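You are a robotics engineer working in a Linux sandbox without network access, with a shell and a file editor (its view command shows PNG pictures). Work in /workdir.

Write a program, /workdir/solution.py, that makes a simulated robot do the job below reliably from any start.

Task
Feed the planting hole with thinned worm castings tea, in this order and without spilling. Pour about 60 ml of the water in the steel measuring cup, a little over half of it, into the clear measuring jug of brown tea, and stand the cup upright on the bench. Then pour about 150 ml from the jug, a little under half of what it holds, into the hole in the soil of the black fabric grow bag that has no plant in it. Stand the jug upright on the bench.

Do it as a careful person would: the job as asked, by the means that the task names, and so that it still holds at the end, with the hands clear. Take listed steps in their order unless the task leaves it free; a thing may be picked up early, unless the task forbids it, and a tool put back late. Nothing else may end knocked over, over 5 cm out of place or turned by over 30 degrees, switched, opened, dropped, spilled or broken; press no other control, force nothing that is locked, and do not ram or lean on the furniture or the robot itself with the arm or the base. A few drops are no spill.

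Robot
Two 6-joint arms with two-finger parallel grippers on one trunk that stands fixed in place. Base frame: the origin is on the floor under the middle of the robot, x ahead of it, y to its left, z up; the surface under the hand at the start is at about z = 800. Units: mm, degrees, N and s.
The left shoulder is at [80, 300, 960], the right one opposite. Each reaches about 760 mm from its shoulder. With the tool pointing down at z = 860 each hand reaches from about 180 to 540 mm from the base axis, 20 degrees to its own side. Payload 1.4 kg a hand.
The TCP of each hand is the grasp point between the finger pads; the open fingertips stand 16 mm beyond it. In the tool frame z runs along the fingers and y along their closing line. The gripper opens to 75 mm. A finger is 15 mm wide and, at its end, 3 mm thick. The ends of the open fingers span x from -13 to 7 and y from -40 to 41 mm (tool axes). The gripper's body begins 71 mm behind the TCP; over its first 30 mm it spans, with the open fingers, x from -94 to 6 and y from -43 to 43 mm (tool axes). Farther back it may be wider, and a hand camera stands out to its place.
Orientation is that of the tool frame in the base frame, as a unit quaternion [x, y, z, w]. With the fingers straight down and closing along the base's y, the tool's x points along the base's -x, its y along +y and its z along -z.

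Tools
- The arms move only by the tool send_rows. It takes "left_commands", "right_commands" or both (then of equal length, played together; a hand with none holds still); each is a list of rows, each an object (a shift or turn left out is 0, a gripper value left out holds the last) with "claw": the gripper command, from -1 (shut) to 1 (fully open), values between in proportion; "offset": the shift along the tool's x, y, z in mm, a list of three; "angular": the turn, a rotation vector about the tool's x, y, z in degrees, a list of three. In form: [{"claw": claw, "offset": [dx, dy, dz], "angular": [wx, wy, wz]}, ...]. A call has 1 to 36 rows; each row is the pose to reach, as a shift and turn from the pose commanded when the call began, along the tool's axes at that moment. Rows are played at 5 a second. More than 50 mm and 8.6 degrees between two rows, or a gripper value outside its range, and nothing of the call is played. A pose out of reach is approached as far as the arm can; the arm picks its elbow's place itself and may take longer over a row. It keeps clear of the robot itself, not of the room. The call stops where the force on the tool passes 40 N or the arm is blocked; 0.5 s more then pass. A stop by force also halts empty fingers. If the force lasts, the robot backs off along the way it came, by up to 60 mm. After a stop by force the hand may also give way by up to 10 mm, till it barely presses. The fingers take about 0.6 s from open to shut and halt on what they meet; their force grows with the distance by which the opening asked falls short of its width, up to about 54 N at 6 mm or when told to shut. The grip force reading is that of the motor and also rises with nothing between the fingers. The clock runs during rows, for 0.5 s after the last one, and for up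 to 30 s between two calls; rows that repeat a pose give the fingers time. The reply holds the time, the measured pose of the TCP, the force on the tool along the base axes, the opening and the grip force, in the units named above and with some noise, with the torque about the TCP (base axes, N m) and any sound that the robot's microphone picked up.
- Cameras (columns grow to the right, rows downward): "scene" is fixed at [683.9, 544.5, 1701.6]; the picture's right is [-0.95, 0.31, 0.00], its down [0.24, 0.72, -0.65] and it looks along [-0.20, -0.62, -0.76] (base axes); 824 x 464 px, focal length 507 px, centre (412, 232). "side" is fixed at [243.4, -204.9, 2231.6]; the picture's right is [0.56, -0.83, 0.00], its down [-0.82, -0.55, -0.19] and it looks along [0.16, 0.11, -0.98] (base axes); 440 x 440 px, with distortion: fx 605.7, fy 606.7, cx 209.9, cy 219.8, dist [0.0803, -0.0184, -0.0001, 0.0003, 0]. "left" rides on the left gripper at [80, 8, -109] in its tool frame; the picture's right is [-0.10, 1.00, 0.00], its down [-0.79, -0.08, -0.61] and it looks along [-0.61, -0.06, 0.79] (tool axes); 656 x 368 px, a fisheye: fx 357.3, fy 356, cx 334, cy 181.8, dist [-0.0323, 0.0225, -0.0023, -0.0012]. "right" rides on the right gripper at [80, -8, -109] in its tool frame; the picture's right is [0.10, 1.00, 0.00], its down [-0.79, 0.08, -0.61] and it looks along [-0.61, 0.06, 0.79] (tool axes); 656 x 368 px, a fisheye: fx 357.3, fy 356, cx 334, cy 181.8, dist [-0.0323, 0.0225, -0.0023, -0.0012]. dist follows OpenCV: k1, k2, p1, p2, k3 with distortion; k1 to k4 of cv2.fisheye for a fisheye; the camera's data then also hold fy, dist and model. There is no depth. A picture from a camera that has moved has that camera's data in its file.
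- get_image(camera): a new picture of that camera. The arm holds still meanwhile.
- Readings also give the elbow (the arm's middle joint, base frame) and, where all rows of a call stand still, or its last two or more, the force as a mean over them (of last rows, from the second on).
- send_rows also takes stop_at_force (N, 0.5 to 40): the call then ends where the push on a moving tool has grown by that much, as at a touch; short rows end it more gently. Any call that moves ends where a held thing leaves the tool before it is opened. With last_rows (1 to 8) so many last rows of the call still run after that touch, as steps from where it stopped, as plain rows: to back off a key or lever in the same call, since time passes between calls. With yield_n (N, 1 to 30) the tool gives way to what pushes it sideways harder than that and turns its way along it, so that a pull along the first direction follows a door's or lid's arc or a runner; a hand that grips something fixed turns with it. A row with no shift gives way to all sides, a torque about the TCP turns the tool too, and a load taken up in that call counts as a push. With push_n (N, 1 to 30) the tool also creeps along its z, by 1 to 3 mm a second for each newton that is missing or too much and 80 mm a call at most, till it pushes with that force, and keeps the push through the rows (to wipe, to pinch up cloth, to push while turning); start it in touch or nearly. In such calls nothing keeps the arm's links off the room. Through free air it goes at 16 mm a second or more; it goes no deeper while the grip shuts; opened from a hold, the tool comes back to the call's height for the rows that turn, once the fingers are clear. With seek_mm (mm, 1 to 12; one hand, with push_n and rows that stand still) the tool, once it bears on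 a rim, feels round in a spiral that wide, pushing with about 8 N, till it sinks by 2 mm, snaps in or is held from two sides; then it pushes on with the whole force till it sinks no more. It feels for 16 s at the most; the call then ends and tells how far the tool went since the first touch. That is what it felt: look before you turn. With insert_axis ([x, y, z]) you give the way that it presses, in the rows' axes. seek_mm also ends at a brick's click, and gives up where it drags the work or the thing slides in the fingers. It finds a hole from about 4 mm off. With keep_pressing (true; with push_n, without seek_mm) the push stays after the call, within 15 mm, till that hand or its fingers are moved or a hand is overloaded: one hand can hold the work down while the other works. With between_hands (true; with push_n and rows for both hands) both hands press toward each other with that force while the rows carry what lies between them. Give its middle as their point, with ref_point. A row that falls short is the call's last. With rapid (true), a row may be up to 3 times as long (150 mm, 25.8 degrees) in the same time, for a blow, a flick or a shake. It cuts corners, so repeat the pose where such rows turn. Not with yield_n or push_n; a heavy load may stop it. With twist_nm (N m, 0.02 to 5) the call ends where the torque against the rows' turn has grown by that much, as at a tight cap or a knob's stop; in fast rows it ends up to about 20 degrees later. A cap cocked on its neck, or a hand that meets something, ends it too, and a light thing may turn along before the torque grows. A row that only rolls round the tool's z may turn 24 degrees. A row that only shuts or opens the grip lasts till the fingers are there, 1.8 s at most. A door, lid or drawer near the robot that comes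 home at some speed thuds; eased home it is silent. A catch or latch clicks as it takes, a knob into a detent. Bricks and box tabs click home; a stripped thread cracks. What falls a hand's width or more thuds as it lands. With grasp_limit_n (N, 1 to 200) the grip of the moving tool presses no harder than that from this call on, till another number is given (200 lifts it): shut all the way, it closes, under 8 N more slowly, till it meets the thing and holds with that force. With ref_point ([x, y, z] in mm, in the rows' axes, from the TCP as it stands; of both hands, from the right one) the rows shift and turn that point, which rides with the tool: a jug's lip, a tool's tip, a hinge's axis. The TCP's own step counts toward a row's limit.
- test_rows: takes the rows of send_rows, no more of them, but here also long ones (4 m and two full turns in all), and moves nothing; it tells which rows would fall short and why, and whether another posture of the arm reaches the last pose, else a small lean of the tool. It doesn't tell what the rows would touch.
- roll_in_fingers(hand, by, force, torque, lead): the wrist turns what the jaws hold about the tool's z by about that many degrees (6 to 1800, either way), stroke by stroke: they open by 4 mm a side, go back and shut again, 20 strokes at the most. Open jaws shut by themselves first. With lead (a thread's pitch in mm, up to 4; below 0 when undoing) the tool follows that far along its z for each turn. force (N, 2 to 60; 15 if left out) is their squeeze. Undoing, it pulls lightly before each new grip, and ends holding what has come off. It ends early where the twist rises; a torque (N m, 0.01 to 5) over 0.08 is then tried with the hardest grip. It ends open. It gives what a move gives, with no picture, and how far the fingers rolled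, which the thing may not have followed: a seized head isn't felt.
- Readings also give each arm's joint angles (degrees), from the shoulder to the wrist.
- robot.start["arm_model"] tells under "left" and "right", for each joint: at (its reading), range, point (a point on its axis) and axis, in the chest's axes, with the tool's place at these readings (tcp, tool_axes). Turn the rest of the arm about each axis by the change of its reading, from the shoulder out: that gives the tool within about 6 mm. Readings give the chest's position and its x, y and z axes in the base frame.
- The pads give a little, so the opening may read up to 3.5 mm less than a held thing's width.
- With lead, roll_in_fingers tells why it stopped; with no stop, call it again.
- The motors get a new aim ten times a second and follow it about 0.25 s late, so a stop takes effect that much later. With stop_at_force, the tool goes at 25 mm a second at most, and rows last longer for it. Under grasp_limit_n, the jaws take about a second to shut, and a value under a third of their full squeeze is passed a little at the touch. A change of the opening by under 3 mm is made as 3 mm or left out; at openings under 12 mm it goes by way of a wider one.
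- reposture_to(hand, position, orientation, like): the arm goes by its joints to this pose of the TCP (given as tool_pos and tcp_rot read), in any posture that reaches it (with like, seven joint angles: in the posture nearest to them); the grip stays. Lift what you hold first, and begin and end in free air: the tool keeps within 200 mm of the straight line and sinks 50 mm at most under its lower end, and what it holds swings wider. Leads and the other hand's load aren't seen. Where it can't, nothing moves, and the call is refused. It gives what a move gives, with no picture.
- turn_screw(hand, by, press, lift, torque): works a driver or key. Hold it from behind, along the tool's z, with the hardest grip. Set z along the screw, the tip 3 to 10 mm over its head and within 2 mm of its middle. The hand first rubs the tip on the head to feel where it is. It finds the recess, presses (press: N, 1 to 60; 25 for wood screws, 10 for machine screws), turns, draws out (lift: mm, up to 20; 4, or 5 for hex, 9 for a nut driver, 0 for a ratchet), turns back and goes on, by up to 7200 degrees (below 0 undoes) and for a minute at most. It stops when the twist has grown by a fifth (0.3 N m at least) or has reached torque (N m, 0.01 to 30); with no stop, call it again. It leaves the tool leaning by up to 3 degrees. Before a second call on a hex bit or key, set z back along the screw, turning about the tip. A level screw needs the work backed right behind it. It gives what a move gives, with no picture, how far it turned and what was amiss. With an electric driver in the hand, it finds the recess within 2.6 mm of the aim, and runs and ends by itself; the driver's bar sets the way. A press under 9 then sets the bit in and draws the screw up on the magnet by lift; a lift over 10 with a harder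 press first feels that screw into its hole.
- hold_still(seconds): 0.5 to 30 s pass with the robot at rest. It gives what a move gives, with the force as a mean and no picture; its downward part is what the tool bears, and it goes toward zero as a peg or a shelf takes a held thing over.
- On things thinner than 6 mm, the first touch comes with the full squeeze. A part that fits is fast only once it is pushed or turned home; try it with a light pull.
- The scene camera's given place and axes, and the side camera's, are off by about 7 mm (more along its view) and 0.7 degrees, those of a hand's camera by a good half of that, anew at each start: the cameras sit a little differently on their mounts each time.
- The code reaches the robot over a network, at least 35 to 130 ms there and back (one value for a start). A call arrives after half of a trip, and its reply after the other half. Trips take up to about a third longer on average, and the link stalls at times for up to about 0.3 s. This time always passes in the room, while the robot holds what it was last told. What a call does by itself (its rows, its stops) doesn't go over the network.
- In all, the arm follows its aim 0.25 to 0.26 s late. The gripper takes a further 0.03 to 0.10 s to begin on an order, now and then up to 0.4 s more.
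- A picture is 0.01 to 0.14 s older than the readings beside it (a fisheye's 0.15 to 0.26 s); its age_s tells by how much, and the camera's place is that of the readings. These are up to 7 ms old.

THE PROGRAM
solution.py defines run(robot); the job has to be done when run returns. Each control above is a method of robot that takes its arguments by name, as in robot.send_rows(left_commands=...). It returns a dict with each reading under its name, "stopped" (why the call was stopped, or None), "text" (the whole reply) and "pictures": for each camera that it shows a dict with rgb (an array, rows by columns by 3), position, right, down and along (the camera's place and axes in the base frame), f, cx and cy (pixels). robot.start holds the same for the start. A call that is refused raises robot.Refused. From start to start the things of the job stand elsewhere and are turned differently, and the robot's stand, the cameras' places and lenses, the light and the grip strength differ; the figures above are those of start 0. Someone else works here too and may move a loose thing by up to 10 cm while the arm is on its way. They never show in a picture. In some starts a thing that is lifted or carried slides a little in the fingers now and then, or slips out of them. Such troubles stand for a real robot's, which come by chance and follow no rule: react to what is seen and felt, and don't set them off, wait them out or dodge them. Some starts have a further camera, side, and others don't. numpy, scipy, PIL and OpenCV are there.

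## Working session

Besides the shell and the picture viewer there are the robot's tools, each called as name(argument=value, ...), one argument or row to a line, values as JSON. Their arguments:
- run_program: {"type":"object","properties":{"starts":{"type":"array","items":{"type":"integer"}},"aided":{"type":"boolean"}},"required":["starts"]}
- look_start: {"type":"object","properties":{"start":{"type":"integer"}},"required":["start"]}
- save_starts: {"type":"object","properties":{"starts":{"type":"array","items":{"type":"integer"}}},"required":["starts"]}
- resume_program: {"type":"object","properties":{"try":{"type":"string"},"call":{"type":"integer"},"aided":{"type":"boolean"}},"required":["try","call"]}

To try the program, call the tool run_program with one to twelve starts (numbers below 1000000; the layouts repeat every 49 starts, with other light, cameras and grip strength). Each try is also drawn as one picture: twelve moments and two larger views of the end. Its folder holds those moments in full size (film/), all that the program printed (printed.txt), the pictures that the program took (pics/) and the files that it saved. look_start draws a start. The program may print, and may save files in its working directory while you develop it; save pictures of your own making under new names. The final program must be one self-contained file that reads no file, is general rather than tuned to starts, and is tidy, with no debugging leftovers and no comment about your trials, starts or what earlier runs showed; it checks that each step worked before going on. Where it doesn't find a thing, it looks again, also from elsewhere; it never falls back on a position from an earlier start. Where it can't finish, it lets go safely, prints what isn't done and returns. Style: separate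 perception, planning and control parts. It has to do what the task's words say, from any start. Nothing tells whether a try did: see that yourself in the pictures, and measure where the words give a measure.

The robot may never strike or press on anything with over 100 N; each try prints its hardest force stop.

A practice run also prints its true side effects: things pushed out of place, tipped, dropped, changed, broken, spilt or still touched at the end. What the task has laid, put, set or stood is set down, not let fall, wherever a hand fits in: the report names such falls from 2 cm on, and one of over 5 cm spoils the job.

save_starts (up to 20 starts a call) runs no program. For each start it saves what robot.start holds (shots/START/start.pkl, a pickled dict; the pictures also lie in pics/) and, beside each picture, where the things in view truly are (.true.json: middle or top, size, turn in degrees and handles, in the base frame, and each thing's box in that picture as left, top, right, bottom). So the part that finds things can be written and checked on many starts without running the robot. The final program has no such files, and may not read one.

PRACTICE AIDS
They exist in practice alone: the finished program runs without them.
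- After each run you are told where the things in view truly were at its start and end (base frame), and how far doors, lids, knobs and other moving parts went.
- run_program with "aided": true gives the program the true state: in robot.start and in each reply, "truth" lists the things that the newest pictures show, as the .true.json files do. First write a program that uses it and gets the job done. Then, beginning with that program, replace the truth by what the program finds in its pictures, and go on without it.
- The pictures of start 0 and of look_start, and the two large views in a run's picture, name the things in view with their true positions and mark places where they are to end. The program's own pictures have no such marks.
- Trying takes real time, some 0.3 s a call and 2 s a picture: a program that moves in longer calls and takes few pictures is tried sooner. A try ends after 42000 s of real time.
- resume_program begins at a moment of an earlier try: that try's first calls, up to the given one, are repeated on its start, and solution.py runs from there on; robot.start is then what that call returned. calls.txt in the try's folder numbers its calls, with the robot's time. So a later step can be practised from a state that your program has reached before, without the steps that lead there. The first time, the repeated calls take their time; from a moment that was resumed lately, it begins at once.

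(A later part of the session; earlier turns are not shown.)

```bash
cd /workdir && cat src/e_planning.py src/f_control.py
```

```text
# ======================================================================================
# Planning
# ======================================================================================

WANTED_GAP, LEAST_GAP = 50.0, 22.0
GRIP_OPENING = 42.0
HOVER = 60.0  # how far over its place a pinch or a set-down begins
LIFT = shift(0, 0, HOVER)
FURNITURE = np.array([(0, 0, SOLID, 1e5, BENCH),  # the bench, the beam under the arms, the pole on it
                      (-9850, 0, SOLID, 10000, 848), (-60, 0, SOLID, 40, 3000)])


@dataclass
class Held:
    """A vessel in a hand; `grip` is the tool's pose in the vessel's frame."""
    shape: Vessel
    grip: np.ndarray

    def pose(self, tool):
        return tool @ inverse(self.grip)


class Room:
    """What an arm must keep clear of: upright rings (x, y, inner, outer, top) and balls."""

    def __init__(self, rings=FURNITURE, centres=np.zeros((0, 3)), radii=np.zeros(0)):
        self.rings, self.centres, self.radii = rings, centres, radii

    def with_rings(self, rings):
        return Room(np.vstack([self.rings, rings]), self.centres, self.radii)

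    def with_thing(self, shape, pose):
        return self.with_rings([(*place(pose, [(x, 0, 0)])[0, :2], inner, outer, BENCH + top)
                                for x, inner, outer, top in shape.rings])

    def with_balls(self, centres, radii):
        radii = np.broadcast_to(radii, centres.shape[:-1]).ravel()
        return Room(self.rings, np.vstack([self.centres, centres.reshape(-1, 3)]), np.r_[self.radii, radii])

    def gaps(self, centres, radii=0.0):
        """Each ball's distance from the nearest obstacle, below zero inside one."""
        x, y, inner, outer, top = self.rings.T
        out = np.hypot(centres[..., :1] - x, centres[..., 1:2] - y)
        aside, above = np.maximum(inner - out, out - outer), centres[..., 2:] - top
        inside = np.minimum(np.maximum(aside, above), 0)
        gaps = (np.hypot(np.maximum(aside, 0), np.maximum(above, 0)) + inside).min(-1)
        if len(self.radii):
            squares = (centres ** 2).sum(-1)[..., None] + (self.centres ** 2).sum(-1) - 2 * centres @ self.centres.T
            gaps = np.minimum(gaps, (np.sqrt(np.abs(squares)) - self.radii).min(-1))
        return gaps - radii

    def sight(self, eyes, targets):
        """How far the lines from each eye to the targets stay from any obstacle, short of their ends."""
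        parts = np.linspace(0.1, 0.85, 12)[:, None, None]
        lines = eyes[:, None, None] + parts * (targets - eyes[:, None, None])
        return self.gaps(lines).min((1, 2))


def body(arm, q, held=None, opening=None):
    """The balls that cover an arm and what it holds."""
    if held is None:
        return arm.balls(q, opening)
    centres, radii = arm.balls(q, 0.0)
    skin = place(held.pose(arm.tool(q)), held.shape.skin)
    return np.concatenate([centres, skin], -2), np.r_[radii, np.zeros(len(held.shape.skin))]


def ease(arm, tools, room, opening=None):
    """How much room (mm) the arm has at these tool poses, from the obstacles and its joints' limits."""
    q, leeway = arm.solve(tools)
    score = np.array(2.5 * leeway)
    reached = score > 0
    for part in np.array_split(np.flatnonzero(reached), 1 + reached.sum() // 1000):
        gaps = room.gaps(*arm.balls(q.reshape(-1, 6)[part], opening)).min(-1)
        score.flat[part] = np.minimum(score.flat[part], gaps)
    return score


def relax(arm, path, room, held, tilt_limit):
    """Push a path away from obstacles and limits while keeping it short; its ends stay."""
    def strain(q):
        parts = [np.maximum(WANTED_GAP - room.gaps(*body(arm, q, held)), 0), 8 * np.maximum(8 - arm.leeway(q), 0)]
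        if held is not None:
            upright = held.pose(arm.tool(q))
            parts += [40 * upright[..., :2, 2], 15 * np.maximum(tilt_of(upright) - tilt_limit, 0)[..., None]]
        return np.concatenate(parts, -1)

    count = len(path)
    first, second = np.diff(np.eye(count), axis=0), np.diff(np.eye(count), 2, axis=0)
    tension = np.kron(8 * first.T @ first + 20 * second.T @ second, np.diag([1, 1, 1, 0.4, 0.4, 0.2]))
    probes = np.vstack([np.zeros(6), 0.05 * np.eye(6)])[:, None]

    def cost(way):
        return (strain(way[1:-1]) ** 2).sum() + way.ravel() @ tension @ way.ravel()

    damping, present = 3.0, cost(path)
    for _ in range(40):
        strains = strain(path[1:-1] + probes)
        slopes = (strains[1:] - strains[0]) / 0.05
        stiffness = tension[6:-6, 6:-6] + damping * np.eye(6 * count - 12)
        for k, block in enumerate(np.einsum("ikr,jkr->kij", slopes, slopes)):
            stiffness[6 * k:6 * k + 6, 6 * k:6 * k + 6] += block
        pull = (tension @ path.ravel())[6:-6] + np.einsum("ikr,kr->ki", slopes, strains[0]).ravel()
        trial = path.copy()
        trial[1:-1] -= np.linalg.solve(stiffness, pull).reshape(-1, 6)
        gain = present - cost(trial)
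        if gain > 0:
            path, present, damping = trial, present - gain, damping / 2
            if gain < 0.003 * present:
                break
        else:
            damping = 6 * damping + 1
    return path


def plan_path(arm, start, goal, room, held=None):
    """Joint angles on a free way from start to goal, or None."""
    ends = np.array([start, goal])
    least = np.minimum(LEAST_GAP, room.gaps(*body(arm, ends, held)).min(0) - 4)
    tilt_limit = 180 if held is None else max(tilt_of(held.pose(arm.tool(ends))).max(), held.shape.carry_tilt - 4)
    middle = ends.mean(0)
    detours = [middle, middle + [0, -20, -10, 10, 0, 0], np.r_[middle[0], -15, 65, 60, 0, middle[5]],
               middle + [25, -15, 0, 0, 0, 0], middle + [-25, -15, 0, 0, 0, 0], np.r_[middle[0], -45, 110, 60, 0, 0]]
    for via in detours:
        path = relax(arm, resample([start, via, goal], [0, 0.5, 1], np.linspace(0, 1, 24)), room, held, tilt_limit)
        fine = resample(path, np.arange(24), np.linspace(0, 23, 139))
        clear = (room.gaps(*body(arm, fine, held)) >= least).all()
        level = held is None or tilt_of(held.pose(arm.tool(fine))).max() < tilt_limit + 4
        if clear and level and arm.leeway(fine).min() > min(2, arm.leeway(ends).min() - 1):
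            return path
    return None


def straight_path(arm, tools):
    q, leeway = arm.solve(np.array(tools))
    if leeway.min() < -1:
        raise Trouble(f"the {arm.side} arm cannot reach along a straight move")
    return q


def rim_pinches(shape, azimuths):
    """Grips with one finger inside the wall and one outside, the hand leaning along the rim."""
    azimuth, flip, lean = grid(np.outer((-1, 1), azimuths).ravel(), (0, 180), (15, 25, 35, 45, 55))
    radius = shape.rim - 2 - shape.pinch_depth * np.tan(np.radians(shape.taper))
    middle = (shape.pinch_depth * np.tan(np.radians(lean)) - 16 * np.sin(np.radians(lean))) / 2  # of the pinched wall
    grips = (turn("z", azimuth) @ shift(radius, 0, shape.height - shape.pinch_depth) @ turn("y", shape.taper)
             @ turn("z", 90 + flip) @ turn("x", 180) @ shift(-middle, 0, 0) @ turn("y", -lean))
    vessel = Room(FURNITURE[:1]).with_thing(shape, shift(0, 0, BENCH))
    return grips[vessel.gaps(place(shift(0, 0, BENCH) @ grips, HAND_BALLS[:, :3]), HAND_BALLS[:, 3]).min(-1) > 15]


CUP_GRIPS = rim_pinches(CUP, (50, 70, 90, 110, 130, 150, 170))
JUG_GRIPS = rim_pinches(JUG, (45, 60, 75, 90, 110, 130))  # clear of the handle and the spout
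AMPLE = 50.0  # more ease than this gains nothing


def pinch_ease(arm, tools, room):
    """Ease of coming down to these tool poses; the fingers may come nearer to the bench than to other things."""
    room = Room(room.rings - np.outer(room.rings[:, 4] == BENCH, (0, 0, 0, 0, 25)), room.centres, room.radii)
    return np.minimum(ease(arm, tools, room, GRIP_OPENING), ease(arm, LIFT @ tools, room, GRIP_OPENING)).clip(max=AMPLE)


@dataclass
class Pour:
    """A way of tipping a vessel about a point of its lip, which stays over a spot; or a stack of such ways."""
    lip: np.ndarray  # in the vessel's frame
    spot: np.ndarray  # x, y and the height that the vessel stays above
    heading: np.ndarray  # the way that the liquid runs
    dip: float = 0.0  # it begins this much higher, and comes down as it tips

    def pose(self, tilt):
        depth = self.lip[..., 2] * np.cos(np.radians(tilt)) + np.interp(tilt, (12, 32), (self.dip, 0))
        return (shift(self.spot[..., 0], self.spot[..., 1], self.spot[..., 2] + depth) @ turn("z", self.heading)
                @ turn("y", tilt) @ turn("z", -bearing(self.lip)) @ shift(*np.moveaxis(-self.lip, -1, 0)))

    def __getitem__(self, k):
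        return Pour(self.lip[k], self.spot[k], self.heading[k], self.dip)


def pour_ease(arm, pours, grips, shape, tilts, room):
    """Ease of each pour with its grip, at the worst of these tilts."""
    poses = np.array([pours.pose(tilt) for tilt in tilts])
    score = np.minimum(2.5 * arm.solve(poses @ grips)[1].min(0), AMPLE)
    for pose in poses:
        live = score > 0
        score[live] = np.minimum.reduce([score[live], ease(arm, pose[live] @ grips[live], room, 0.0),
                                         room.gaps(place(pose[live], shape.skin)).min(-1) + 25])
    return score


CUP_TILTS, JUG_TILTS = (12, 30, 50, 72), (40, 55, 68, 80)


def cup_pours(arm, grips, jug, room):
    """Ways of pouring from the cup into the jug: each one's grip (by number), the pours and their worth."""
    number, aside, heading = grid(np.arange(len(grips)), (90, 130, 180, 230, 270), np.arange(0, 360, 20))
    azimuth = bearing(grips[number, :3, 3]) + aside
    keep = np.abs(wrap(azimuth)) >= 85  # the handle stays up
    number, azimuth, heading = number[keep], azimuth[keep], heading[keep]
    pours = Pour(polar(CUP.rim, azimuth, CUP.height), jug[:3, 3] + polar(22, heading, JUG.height - 4), heading, 32.0)
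    return number, pours, pour_ease(arm, pours, grips[number], CUP, CUP_TILTS, room)


def jug_pours(arm, grips, bag, room):
    """Ways of pouring from the jug into the hole, as for the cup. Low, central and with little twist is best."""
    number, heading, nearer, height = grid(np.arange(len(grips)), np.arange(0, 360, 15), (0, 30), (205, 235, 265))
    spot = bag[:3, 3] + polar(nearer, bearing(arm.base - bag[:3, 3]), height) - polar(15, heading, 0)
    pours = Pour(np.tile(SPOUT, (len(number), 1)), spot, heading)
    twist = np.abs(bearing(grips[number, :3, 3])) - 45
    worth = pour_ease(arm, pours, grips[number], JUG, JUG_TILTS, room)
    return number, pours, worth - nearer / 5 - (height - 205) / 12 - twist / 4


def best_per_grip(number, worth, count):
    best = np.full(count, -np.inf)
    np.maximum.at(best, number, worth)
    return best


def stands(shape, room, bare, front):
    """Poses in which a vessel can stand: on bare bench, no nearer than `front`, and clear of all else."""
    x, y, yaw = grid(np.arange(front, 650, 30), np.arange(-480, 120, 30), np.arange(0, 360, 20))
    poses = shift(x, y, BENCH) @ turn("z", yaw)
    poses = poses[bare(place(poses[::18], np.vstack([circle(r, 0, 10) for r in (20, 45, shape.rim + 25)]))).mean(-1)
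                  .repeat(18) > 0.95]
    upper = Room(room.rings[1:], room.centres, room.radii)
    clear = np.concatenate([upper.gaps(place(part, shape.skin)).min(-1) for part in np.array_split(poses, 8)])
    return poses[clear > 40]


def handover(giver, taker, jug, spots, grips, worth, room):
    """Where the giver should stand the jug so that the taker can pour with one of its grips: score, pose, grip."""
    spots = spots[length(spots[:, :2, 3] - taker.base[:2]) < 680]
    taking = np.minimum(pinch_ease(taker, spots[:, None] @ grips, room), worth).max(1)
    burden = length(spots[:, :3, 3] - jug[:3, 3]) / 40 + angle_between(spots, jug) / 20
    hopeful = np.argsort(burden - taking)[:400]
    lifting = pinch_ease(giver, jug @ JUG_GRIPS, room)
    holds, lifting = JUG_GRIPS[lifting > 0], lifting[lifting > 0]
    giving = np.minimum(pinch_ease(giver, spots[hopeful, None] @ holds, room), lifting)
    score = np.minimum(giving, taking[hopeful, None]) - burden[hopeful, None] + giving / 10
    if not score.size:
        return -np.inf, None, None
    spot, hold = np.unravel_index(score.argmax(), score.shape)
    return score.max(), spots[hopeful[spot]], holds[hold]


@dataclass
class Views:
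    """Postures of an arm, and the poses of its hand's camera in them."""
    camera: Camera
    q: np.ndarray
    poses: np.ndarray

    @classmethod
    def sample(cls, camera, count=200000):
        low, high = np.array([-85, -60, 25, -60, -60, -105]), np.array([85, 70, 155, 80, 60, 105])
        q = np.random.default_rng(0).uniform(low, high, (count, 6))
        poses = camera.arm.tool(q) @ camera.seat()
        return cls(camera, q, poses)[(poses[:, 2, 3] > BENCH + 130) & (poses[:, 2, 2] < -0.15)]

    def __getitem__(self, keep):
        return Views(self.camera, self.q[keep], self.poses[keep])

    def __len__(self):
        return len(self.q)

    @property
    def eyes(self):
        return self.poses[:, :3, 3]

    def framing(self, targets, distance, elevation):
        """Which views show each target, from within this range of distances and elevations."""
        rays = self.eyes[:, None] - targets
        far = length(rays)
        up = np.degrees(np.arcsin(rays[..., 2] / far))
        return ((far > distance[0]) & (far < distance[1]) & (up > elevation[0]) & (up < elevation[1])
                & self.camera.shows(place(inverse(self.poses), targets)))

    def roomy(self, room, most=1500):
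        """Those that keep the arm well clear, and by how much."""
        views = self[:most]
        gaps = room.gaps(*self.camera.arm.balls(views.q, FULL_OPENING)).min(-1)
        return views[gaps > 35], gaps[gaps > 35].clip(max=70)

    def onto(self, targets, view, room, screens):
        """Those with a free view of all the targets, and the room that they leave the arm."""
        views = self[self.framing(targets.mean(0)[None], *view)[:, 0]]
        views = Views(self.camera, views.q, self.camera.arm.tool(views.q) @ self.camera.seat())
        views, gaps = views[views.framing(targets, (0, 1e4), (0, 90)).all(-1)].roomy(room)
        free = screens.sight(views.eyes, targets[::2]) > 8
        return views[free], gaps[free]


def backdrop(eyes, targets, room, bare):
    """For each eye, the share of the targets that it sees against bare bench."""
    rays = targets - eyes[:, None]
    behind = targets + rays * ((BENCH - targets[:, 2]) / rays[..., 2])[..., None]
    lines = targets + np.linspace(0, 1, 8)[:, None, None, None] * (behind - targets)
    return ((room.gaps(lines).min(0) > 0) & bare(behind)).mean(-1)


# ======================================================================================
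# Control
# ======================================================================================

STIFFNESS = np.radians([80, 80, 80, 10, 10, 10])  # N m per degree
PLAY = np.array([0.2, 0.5, 0.3, 0.22, 0.3, 0.33])  # friction leaves each joint this far behind its command
MOST_ROWS = 36


class Hand:
    """Drives one arm along paths of joint angles, making up for its friction and its sag under a load."""

    def __init__(self, robot, arm):
        self.robot, self.arm, self.side = robot, arm, arm.side
        self.held = None
        self.weight = 0.0  # the load that the commands allow for
        self.slack = np.zeros(6)  # which way each joint last went, -1 to 1
        self.trim = np.zeros(6)
        self.read(robot.start)
        self.sent, self.aim = self.reading, self.q

    def read(self, reply):
        self.reading = pose_of(Rotation.from_quat(reply[f"{self.side}_tcp_rot"]).as_matrix(),
                               reply[f"{self.side}_tool_pos"])
        self.q = self.arm.solve(self.reading, bias=0)[0]
        self.arm.opening = reply[f"{self.side}_opening"]

    @property
    def tool(self):
        return self.arm.tool(self.q)

    def _send(self, commands, claws=None, **options):
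        rows = []
        for k, command in enumerate(commands):
            step = inverse(self.sent) @ command
            rows.append({"offset": step[:3, 3].tolist(),
                         "angular": Rotation.from_matrix(step[:3, :3]).as_rotvec(degrees=True).tolist()})
            if claws is not None:
                rows[-1]["claw"] = float(claws[k])
        reply = self.robot.send_rows(**{f"{self.side}_commands": rows}, **options)
        self.sent = commands[-1]
        self.read(reply)
        if reply["stopped"]:
            self.sent, self.aim = self.reading, self.q
            raise Trouble(f"the {self.side} arm was stopped ({reply['stopped']})")

    def _play(self, aims, weights, trims):
        slacks = []
        for step in np.diff(np.vstack([self.aim, aims]), axis=0):
            self.slack = np.clip(self.slack + step / (1.5 * PLAY), -1, 1)
            slacks.append(self.slack)
        commands = aims + PLAY * slacks + trims
        if self.held is not None:
            centre = place(inverse(self.held.grip), [(0, 0, 0.3 * self.held.shape.height)])[0]
            commands += self.arm.torques(aims, weights, centre) / STIFFNESS
        self.aim, self.weight, self.trim = aims[-1], weights[-1], trims[-1]
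        self._send(self.arm.tool(commands, bias=0))

    def follow(self, path, pace=1.0, weight=None, seconds=0.6):
        """Go along a path, easing in and out, while the load allowed for changes to `weight`."""
        path = np.vstack([self.aim, path])
        tools = self.arm.tool(path)
        steps = np.maximum(length(np.diff(tools[:, :3, 3], axis=0)) / 36, angle_between(tools[:-1], tools[1:]) / 5.5)
        progress = np.r_[0, np.cumsum(steps / pace + 1e-6)]
        rows = max(1.5 * progress[-1], 5 * seconds)
        calls = int(np.ceil(rows / MOST_ROWS))
        time = np.linspace(0, 1, int(np.ceil(rows / calls)) + 1)[1:]
        before, after, trim = self.weight, self.weight if weight is None else weight, self.trim
        fading = min(progress[-1] * pace / 5, 1)
        for call in range(calls):
            done = (call + time ** 2 * (3 - 2 * time)) / calls
            self._play(resample(path, progress, done * progress[-1]), before + (after - before) * done,
                       trim * (1 - fading * done[:, None]))

    def settle(self, within=2.5):
        """Trim the command until the joints are where they are meant to be."""
        for _ in range(4):
            wanted = self.arm.tool(self.aim)
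            if length(wanted[:3, 3] - self.tool[:3, 3]) < within and angle_between(wanted, self.tool) < within / 3:
                return
            trims = self.trim + np.linspace(0.25, 1, 4)[:, None] * np.clip(self.aim - self.q, -2, 2)
            self._play(np.tile(self.aim, (4, 1)), np.full(4, self.weight), trims)

    def relax(self):
        """Command the joints to where they are, so that the arm stops pushing."""
        commands = np.linspace(self.arm.solve(self.sent, bias=0)[0], self.q, 6)[1:]
        self.aim, self.weight, self.slack, self.trim = self.q, 0.0, np.zeros(6), np.zeros(6)
        self._send(self.arm.tool(commands, bias=0))

    def wait(self, seconds):
        self.read(self.robot.hold_still(seconds=seconds))

    def grip(self, opening, rows=5, **options):
        claws = np.linspace(self.arm.opening, opening, rows + 1)[1:] * 2 / FULL_OPENING - 1
        self._send([self.sent] * rows, np.clip(claws, -1, 1), **options)
```

```bash
cd /workdir && cat src/g_job.py
```

```text
# ======================================================================================
# The job
# ======================================================================================

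WATER_WANTED, TEA_WANTED = 60.0, 150.0
CUP_FILL = 110.0  # about; it only sets the allowance for the cup's weight
PARKED = np.array([10.0, -35, 90, 70, 0, 0])
# Ranges of distance and elevation to look from.
STEEP_VIEW, WIDE_VIEW, LEVEL_VIEW = ((250, 450), (50, 85)), ((250, 560), (36, 85)), ((290, 520), (24, 45))
CARRY, CREEP = 0.6, 0.25  # paces


class Job:
    def __init__(self, robot):
        self.robot = robot
        self.left, self.right = Hand(robot, Arm("left")), Hand(robot, Arm("right"))
        self.hands = {"left": self.left, "right": self.right}
        self.cameras = {name: Camera(name, data, self.hands[name].arm, self.hands[name].reading)
                        if name in self.hands else Camera(name, data)
                        for name, data in robot.start["pictures"].items()}
        self.fixed = [name for name in self.cameras if name not in self.hands]
        self.scene = Scene()
        self.views = {side: Views.sample(self.cameras[side]) for side in self.hands}
        self.visited = {side: [] for side in self.hands}
        self.front = None

    # ---- Moving

    def other(self, hand):
        return self.left if hand is self.right else self.right

    def pose(self, shape):
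        return self.scene.things[shape].pose()

    def room(self, hand=None, without=()):
        """The obstacles for a hand; with no hand, those apart from the arms."""
        room, things = Room(), self.scene.things
        lifted = [h.held.shape for h in self.hands.values() if h.held]
        for shape in (BAG, CUP, JUG):
            if shape not in things:  # it might be anywhere
                room = room.with_rings([(0, 0, SOLID, 1e5, BENCH + shape.height + 1)])
            elif shape not in lifted and shape not in without:
                room = room.with_thing(shape, things[shape].pose())
        if things:  # what stands behind the things is not known
            back = max(thing.position[0] for thing in things.values())
            room = room.with_rings([(1e4 + back + 150, 0, SOLID, 1e4, BENCH + 160),
                                    (1e4 + back + 260, 0, SOLID, 1e4, 3000)])
        if hand is not None:
            other = self.other(hand)
            room = room.with_balls(*body(other.arm, other.q, other.held))
        return room

    def try_move(self, hand, goal):
        path = plan_path(hand.arm, hand.aim, goal, self.room(hand), hand.held)
        if path is not None:
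            hand.follow(path, CARRY if hand.held else 1.0)
        return path is not None

    def move(self, hand, goal):
        if not self.try_move(hand, goal):
            self.park(self.other(hand))
            if not self.try_move(hand, goal):
                raise Trouble(f"no free way for the {hand.side} arm")

    def slide(self, hand, tool, pace=CREEP, **options):
        hand.follow(straight_path(hand.arm, blend(hand.arm.tool(hand.aim), tool)), pace, **options)

    def rise(self, hand, height):
        """Go straight up, as far as the arm can without coming nearer to anything."""
        q, leeway = hand.arm.solve(shift(0, 0, np.arange(0, height + 1, 10)) @ hand.arm.tool(hand.aim))
        gaps = self.room(hand).gaps(*hand.arm.balls(q)).min(-1)
        hand.follow(q[np.logical_and.accumulate((leeway > min(3, leeway[0] - 1))
                                                & (gaps > min(LEAST_GAP, gaps[0] - 3)))], 0.5)

    def park(self, hand):
        if hand.held is None:
            self.try_move(hand, PARKED * [-hand.arm.sign, 1, 1, 1, 1, 1])

    # ---- Looking

    def snap(self, name, reply=None):
        data = (reply or self.robot.get_image(camera=name))["pictures"][name]
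        balls = [hand.arm.balls(hand.q) for hand in self.hands.values()]
        q = self.hands[name].q if name in self.hands else None
        picture = Picture(self.cameras[name], data["rgb"], q, *(np.concatenate(part) for part in zip(*balls)))
        self.scene.pictures.append(picture)
        return picture

    def landmarks(self, shape):
        """Points of a thing that a look at it should take in."""
        if shape is CUP:
            handle = [(105, 0, CUP.height)] if self.scene.orient(CUP) > 0.3 else circle(80, CUP.height, 6)
            return place(self.pose(CUP), np.vstack([circle(48, CUP.height, 6), handle]))
        return place(self.pose(JUG), np.vstack([circle(58, 5, 4), circle(62, 65, 8)]))

    def clear_backdrop(self, views, targets):
        dark = Room(FURNITURE[1:])
        for shape in (BAG, CUP):
            if shape in self.scene.things and not (self.right.held and self.right.held.shape is shape):
                dark = dark.with_thing(shape, self.pose(shape))
        return backdrop(views.eyes, targets, dark, self.scene.bare)

    def go_view(self, hand, views, score, fresh=True):
        """Bring a hand to the best of these views, favouring near ones and, if `fresh`, ones unlike its last."""
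        if hand.arm.opening < FULL_OPENING - 5:
            hand.grip(FULL_OPENING)
        score = score - length(views.q - hand.q) / 6 - np.abs(views.q[:, 5]) / 10
        if fresh and self.visited[hand.side]:
            score += length(views.q[:, None] - self.visited[hand.side][-4:]).min(1).clip(max=70)
        for best in np.argsort(-score)[:3]:
            if self.try_move(hand, views.q[best]):
                self.visited[hand.side].append(views.q[best])
                hand.wait(0.6)
                return True
        return False

    def examine(self, name, shapes):
        """Take a picture, and update from it those things that it should show; gives those that it did."""
        picture = self.snap(name)
        return [shape for shape in shapes if self.scene.look_for(picture, shape)]

    def look(self, hand, shape):
        """Look at a standing vessel from a new place, taking in the other too if it can; tells whether it showed."""
        other = [s for s in (CUP, JUG) if s is not shape and s in self.scene.things and not self.other(hand).held]
        targets, room = self.landmarks(shape), self.room(hand)
        for view in (STEEP_VIEW, WIDE_VIEW) if shape is CUP else (WIDE_VIEW,):
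            views, score = self.views[hand.side].onto(targets, view, room, self.room(hand, [shape]))
            if len(views) < 5:
                continue
            for extra in other:
                score += 30 * views.framing(self.landmarks(extra), *WIDE_VIEW).all(-1)
            if shape is JUG:
                score += 100 * self.clear_backdrop(views, targets)
                score += 30 * views.framing(place(self.pose(JUG), circle(85, 100, 6)), (0, 1e4), (0, 90)).mean(-1)
            if self.go_view(hand, views, score):
                return shape in self.examine(hand.side, [shape] + other)
        return False

    def search(self, shape):
        """Look over the bench, where a thing is likeliest first, until it shows."""
        hand = self.left if self.right.held else self.right
        known = self.scene.things.get(shape)
        x, y = grid(np.arange(230, 700, 35), np.arange(-560, 300, 35))
        spots = shift(x, y, BENCH + shape.cone.top)
        odds = np.exp(-0.5 * (length(spots[:, :2, 3] - (known.position[:2] if known else (430, -180))) / 150) ** 2)
        spots = place(spots, circle(shape.rim + 15, 0, 4))
        seen = [JUG] if shape is CUP and JUG in self.scene.things and not self.other(hand).held else []
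        for _ in range(8):
            views = self.views[hand.side]
            views = views[views.framing(spots[odds.argmax()], *WIDE_VIEW).all(-1)]
            views, gaps = views.roomy(self.room(hand))
            covered = views.framing(spots.reshape(-1, 3), (250, 560), (45, 90)).reshape(len(views), len(spots), 4).all(-1)
            gain = covered @ odds
            odds[odds.argmax()] *= 0.3
            if len(views) and self.go_view(hand, views, gaps / 2 + 200 * gain / (gain.max() + 1e-9)):
                if shape in self.examine(hand.side, seen + [shape]):
                    return
                odds[covered[length(views.q - self.visited[hand.side][-1]).argmin()]] *= 0.15
        raise Trouble(f"the {shape.name} was not found")

    def locate(self, hand, shape, looks=1):
        """Look at a vessel at least so many times, and until its position and yaw are sure."""
        for done in range(1, 9):
            if not self.look(hand, shape) and not self.look(hand, shape):
                self.search(shape)
            if done >= looks and len(self.scene.sightings_of(shape)) >= 2 and self.scene.orient(shape) > 0.4:
                return
        raise Trouble(f"the {shape.name}'s handle was not made out")

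    def survey(self):
        """Find the three things, and learn from looks at them how each arm is off."""
        for name in self.fixed:
            picture = self.snap(name, self.robot.start)
            for shape in (BAG, JUG):
                self.scene.look_for(picture, shape)
        for hand in (self.right, self.left):
            self.rise(hand, 110)
            self.park(hand)
        for name in self.fixed:
            self.examine(name, (BAG, JUG))
        for shape in (BAG, JUG):
            if shape not in self.scene.things:
                self.search(shape)
        self.look(self.right, JUG)
        self.search(CUP)
        for hand in (self.right, self.left):
            for shape in (JUG, CUP, JUG, CUP, JUG):
                self.look(hand, shape)
            if hand is self.right:
                self.locate(hand, CUP)
            self.park(hand)
        if self.scene.orient(JUG) < 0.4:
            self.locate(self.right, JUG)
        self.front = min(self.pose(BAG)[0, 3] - BAG.rim + 40, self.pose(CUP)[0, 3] + 40)

    # ---- Taking and setting down

    def still_there(self, hand, shape, pose):
        """Whether a vessel shows where it was, to the hand's own camera or another."""
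        watchers = [hand.side, self.other(hand).side]
        for name in watchers if shape is CUP else watchers[::-1] + self.fixed:
            if self.scene.look_for(self.snap(name), shape):
                return length(self.pose(shape)[:3, 3] - pose[:3, 3]) < 12
        return False

    def watch(self, watcher, shape, targets, busy):
        """Have a hand's camera watch a vessel, out of the way of the balls that the other arm will fill."""
        rooms = [self.room(watcher, without).with_balls(*busy) for without in ((), [shape])]
        views, score = self.views[watcher.side].onto(targets, LEVEL_VIEW if shape is JUG else WIDE_VIEW, *rooms)
        if shape is JUG and len(views):
            score += 250 * self.clear_backdrop(views, targets)
        return self.go_view(watcher, views, score, fresh=False)

    def take(self, hand, shape, choose_grip, volume):
        """Pinch a vessel by its rim and lift it just clear of the bench."""
        for _ in range(5):
            pose, grip = self.pose(shape), choose_grip()
            self.park(hand)
            targets = self.landmarks(shape)
            busy = hand.arm.balls(hand.arm.solve(np.array([pose, LIFT @ pose]) @ grip)[0], GRIP_OPENING)
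            self.watch(self.other(hand), shape, np.vstack([targets, place(LIFT, targets)]), busy)
            hand.grip(GRIP_OPENING)
            self.move(hand, hand.arm.solve(LIFT @ pose @ grip)[0])
            hand.settle()
            if self.still_there(hand, shape, pose):
                pose = self.pose(shape)
                self.slide(hand, LIFT @ pose @ grip)
                self.slide(hand, pose @ grip)
                hand.settle(1.5)
                hand.grip(0, rows=12)
                hand.held = Held(shape, grip)
                self.slide(hand, LIFT @ pose @ grip, weight=shape.weight + WATER_WEIGHT * volume, seconds=4)
                self.note("lifted")
                return pose
            self.park(self.other(hand))
            self.locate(hand, shape)
        raise Trouble(f"the {shape.name} could not be taken")

    def set_down(self, hand, pose):
        """Stand the held vessel at a pose, let go, and draw the hand up."""
        held = hand.held
        self.move(hand, hand.arm.solve(LIFT @ pose @ held.grip)[0])
        hand.settle()
        self.note("over stand")
        self.slide(hand, shift(0, 0, 12) @ pose @ held.grip)
        hand.settle(1.5)
        self.slide(hand, shift(0, 0, -8) @ pose @ held.grip, weight=0.0, seconds=4)
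        self.scene.put(held.shape, held.pose(hand.tool))
        hand.relax()
        hand.held = None
        hand.grip(GRIP_OPENING, rows=10)
        self.slide(hand, LIFT @ hand.tool, 0.4)

    def free_stands(self, shape, room):
        return stands(shape, room, self.scene.bare, self.front + shape.rim - CUP.rim)

    # ---- Pouring

    def tip(self, hand, pour, start, end, rate, weight=None):
        """Tip the held vessel about its lip, at `rate` degrees a second."""
        tools = pour.pose(np.linspace(start, end, 12)) @ hand.held.grip
        hand.follow(straight_path(hand.arm, tools), weight=weight, seconds=abs(end - start) / rate)

    def dose(self, hand, pour, upright, volume, rest, offset):
        """Tip the held vessel till `rest` should be left of `volume`, and back; gives the tilt that it came to."""
        shape = hand.held.shape
        tilt, wanted = (pouring_tilt(shape, v) + offset for v in (volume, rest))
        self.tip(hand, pour, upright, tilt - 6, 8)
        hand.settle()
        self.tip(hand, pour, tilt - 6, wanted - 1.5, 4, shape.weight + WATER_WEIGHT * rest)
        tilt = wanted - 1.5
        for _ in range(4):
            hand.wait(0.6)
            short = wanted - tilt_of(hand.held.pose(hand.tool))
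            if short < 0.3:
                break
            self.tip(hand, pour, tilt, tilt + 0.8 * short, 2)
            tilt += 0.8 * short
        hand.wait(3)
        reached = tilt_of(hand.held.pose(hand.tool))
        self.note("pouring", wanted, tilt, reached)
        self.tip(hand, pour, tilt, upright, 10)
        return reached

    def reach_pour(self, hand, pours, worth, tilt):
        """The best of the pours to whose start there is a free way, and that way."""
        starts = hand.arm.solve(pours.pose(tilt) @ hand.held.grip)[0]
        for best in np.argsort(length(starts - hand.q) / 20 - worth)[:8]:
            if worth[best] > 0 and plan_path(hand.arm, hand.aim, starts[best], self.room(), hand.held) is not None:
                return pours[best]
        raise Trouble(f"no way to pour from the {hand.held.shape.name}")

    def read_level(self, hand, stand, least, most, freedom):
        """The volume of tea that a hand's camera sees in the jug at about this stand, and where it is."""
        for _ in range(3):
            merit, tea = self.scene.gauge(self.snap(hand.side), stand, least, most, freedom)
            if merit > GOOD_MERIT:
                return tea_volume(tea.top.value[0]), tea.stand.value
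            hand.wait(2)
        raise Trouble("the tea's level could not be read")

    def cup_grip(self):
        arm, room = self.right.arm, self.room()
        taking = pinch_ease(arm, self.pose(CUP) @ CUP_GRIPS, self.room(without=[CUP]))
        grips, taking = CUP_GRIPS[taking > 0], taking[taking > 0]
        if not len(grips):
            raise Trouble("the cup is out of reach")
        number, _, worth = cup_pours(arm, grips, self.pose(JUG), self.room(without=[CUP]))
        roll = np.abs(arm.solve(self.pose(CUP) @ grips)[0][:, 5])
        return grips[np.argmax(np.minimum(taking, best_per_grip(number, worth, len(grips))) - roll / 15)]

    def thin_tea(self):
        """Pour water from the held cup into the jug while the other hand's camera reads the level."""
        hand, watcher = self.right, self.left
        self.look(watcher, JUG)
        _, pours, worth = cup_pours(hand.arm, hand.held.grip[None], self.pose(JUG), self.room())
        pour = self.reach_pour(hand, pours, worth, CUP_TILTS[0])
        poses = pour.pose(np.array(CUP_TILTS, float))
        q = hand.arm.solve(poses @ hand.held.grip)[0]
        if not self.watch(watcher, JUG, self.landmarks(JUG), body(hand.arm, q, hand.held)):
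            raise Trouble("no view of the tea's level")
        self.move(hand, q[0])
        hand.settle()
        tea = self.scene.tea
        before, stand = self.read_level(watcher, self.pose(JUG)[:3, 3], tea - 15, tea + 15, WELL_SEEN)
        added, offset = 0.0, 2.0
        for aim in (0.6 * WATER_WANTED,) + (WATER_WANTED,) * 4:
            if added > WATER_WANTED - 5:
                break
            reached = self.dose(hand, pour, CUP_TILTS[0], CUP_FILL - added, CUP_FILL - aim, offset)
            hand.wait(2)
            added = self.read_level(watcher, stand, before + added, before + aim + 30, UNMOVED)[0] - before
            offset = reached - pouring_tilt(CUP, CUP_FILL - added)
            self.note("added", added, offset)
        self.scene.refill(tea + added)
        return added

    def pouring_grips(self):
        """The left hand's grips on the jug that it can pour with, and their worth."""
        number, _, worth = jug_pours(self.left.arm, JUG_GRIPS, self.pose(BAG), self.room(without=[JUG, CUP]))
        worth = best_per_grip(number, worth, len(JUG_GRIPS))
        good = worth > max(worth.max() - 15, 0)
        if not good.any():
            raise Trouble("the hole is out of reach")
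        return JUG_GRIPS[good], worth[good]

    def plan_jug(self, without=()):
        """The pose at which the left hand is to take the jug, its grip, and the right hand's if that must bring it."""
        room, jug = self.room(without=[JUG, *without]), self.pose(JUG)
        grips, worth = self.pouring_grips()
        pose, carrying_grip = jug, None
        direct = np.minimum(pinch_ease(self.left.arm, jug @ grips, room), worth).max()
        if direct < 30:
            score, *brought = handover(self.right.arm, self.left.arm, jug, self.free_stands(JUG, room), grips, worth, room)
            if score > direct:
                pose, carrying_grip = brought
        taking = np.minimum(pinch_ease(self.left.arm, pose @ grips, room), worth)
        if taking.max() < 0:
            raise Trouble("the jug is out of reach")
        return pose, grips[(taking + worth / 4).argmax()], carrying_grip

    def stand_cup(self, origin):
        """Stand the cup near where it was, out of the way of the work with the jug."""
        hand, jug = self.right, self.pose(JUG)
        self.park(self.left)
        pose, left_grip, right_grip = self.plan_jug()
        way = blend(jug, pose, 5)
        room = self.room(hand).with_balls(place(way, JUG.skin[::2]), 10.0)
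        room = room.with_balls(*self.left.arm.balls(self.left.arm.solve(pose @ left_grip)[0], GRIP_OPENING))
        if right_grip is not None:
            room = room.with_balls(*hand.arm.balls(hand.arm.solve(way[::2] @ right_grip)[0], GRIP_OPENING))
        poses = self.free_stands(CUP, room)
        score = (pinch_ease(hand.arm, poses @ hand.held.grip, self.room(hand))
                 - length(poses[:, :3, 3] - origin[:3, 3]) / 10 - angle_between(poses, origin) / 8)
        self.set_down(hand, poses[score.argmax()] if len(poses) else origin)

    def fetch_jug(self):
        """Get the jug into the left hand, by way of the right one if need be; gives where it was taken from."""
        self.locate(self.right, CUP)
        self.locate(self.right, JUG)
        volume = self.scene.tea
        if self.plan_jug()[2] is not None:
            plans = []

            def carrying_grip():
                plans.append(self.plan_jug())
                return plans[-1][2]
            self.take(self.right, JUG, carrying_grip, volume)
            self.park(self.left)
            self.set_down(self.right, plans[-1][0])
            self.park(self.right)
            self.locate(self.left, JUG)
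        self.park(self.right)
        return self.take(self.left, JUG, lambda: self.plan_jug()[1], volume)

    def feed(self, stand):
        """Pour from the held jug into the hole, reading the level over the bench between pours."""
        hand, watcher = self.left, self.right
        rest = hand.aim
        volume = self.scene.tea
        _, pours, worth = jug_pours(hand.arm, hand.held.grip[None], self.pose(BAG), self.room())
        pour = self.reach_pour(hand, pours, worth, JUG_TILTS[0])
        hand.settle()
        hand.wait(2)
        position = hand.held.pose(hand.tool)[:3, 3]
        before = self.read_level(watcher, position, volume - 30, volume + 30, LIFTED)[0]
        poured, offset = 0.0, 5.5
        self.note("jug", volume, before, pour.spot, pour.heading)
        for aim in (0.5 * TEA_WANTED,) + (TEA_WANTED,) * 4:
            if poured > TEA_WANTED - 10:
                break
            self.move(hand, hand.arm.solve(pour.pose(JUG_TILTS[0]) @ hand.held.grip)[0])
            hand.settle()
            reached = self.dose(hand, pour, JUG_TILTS[0], volume - poured, volume - aim, offset)
            self.move(hand, rest)
            hand.settle()
            hand.wait(2)
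            poured = before - self.read_level(watcher, position, before - aim - 70, before - poured, LIFTED)[0]
            offset = reached - pouring_tilt(JUG, volume - poured)
            self.note("poured", poured, offset)
        return poured

    def note(self, *words):
        pass

    def do(self):
        self.survey()
        origin = self.take(self.right, CUP, self.cup_grip, CUP_FILL)
        print(f"added {self.thin_tea():.0f} ml of water to the tea")
        self.stand_cup(origin)
        stand = self.fetch_jug()
        print(f"poured {self.feed(stand):.0f} ml of tea into the hole")
        self.set_down(self.left, stand)
        for hand in self.hands.values():
            self.park(hand)


def run(robot):
    Job(robot).do()
```

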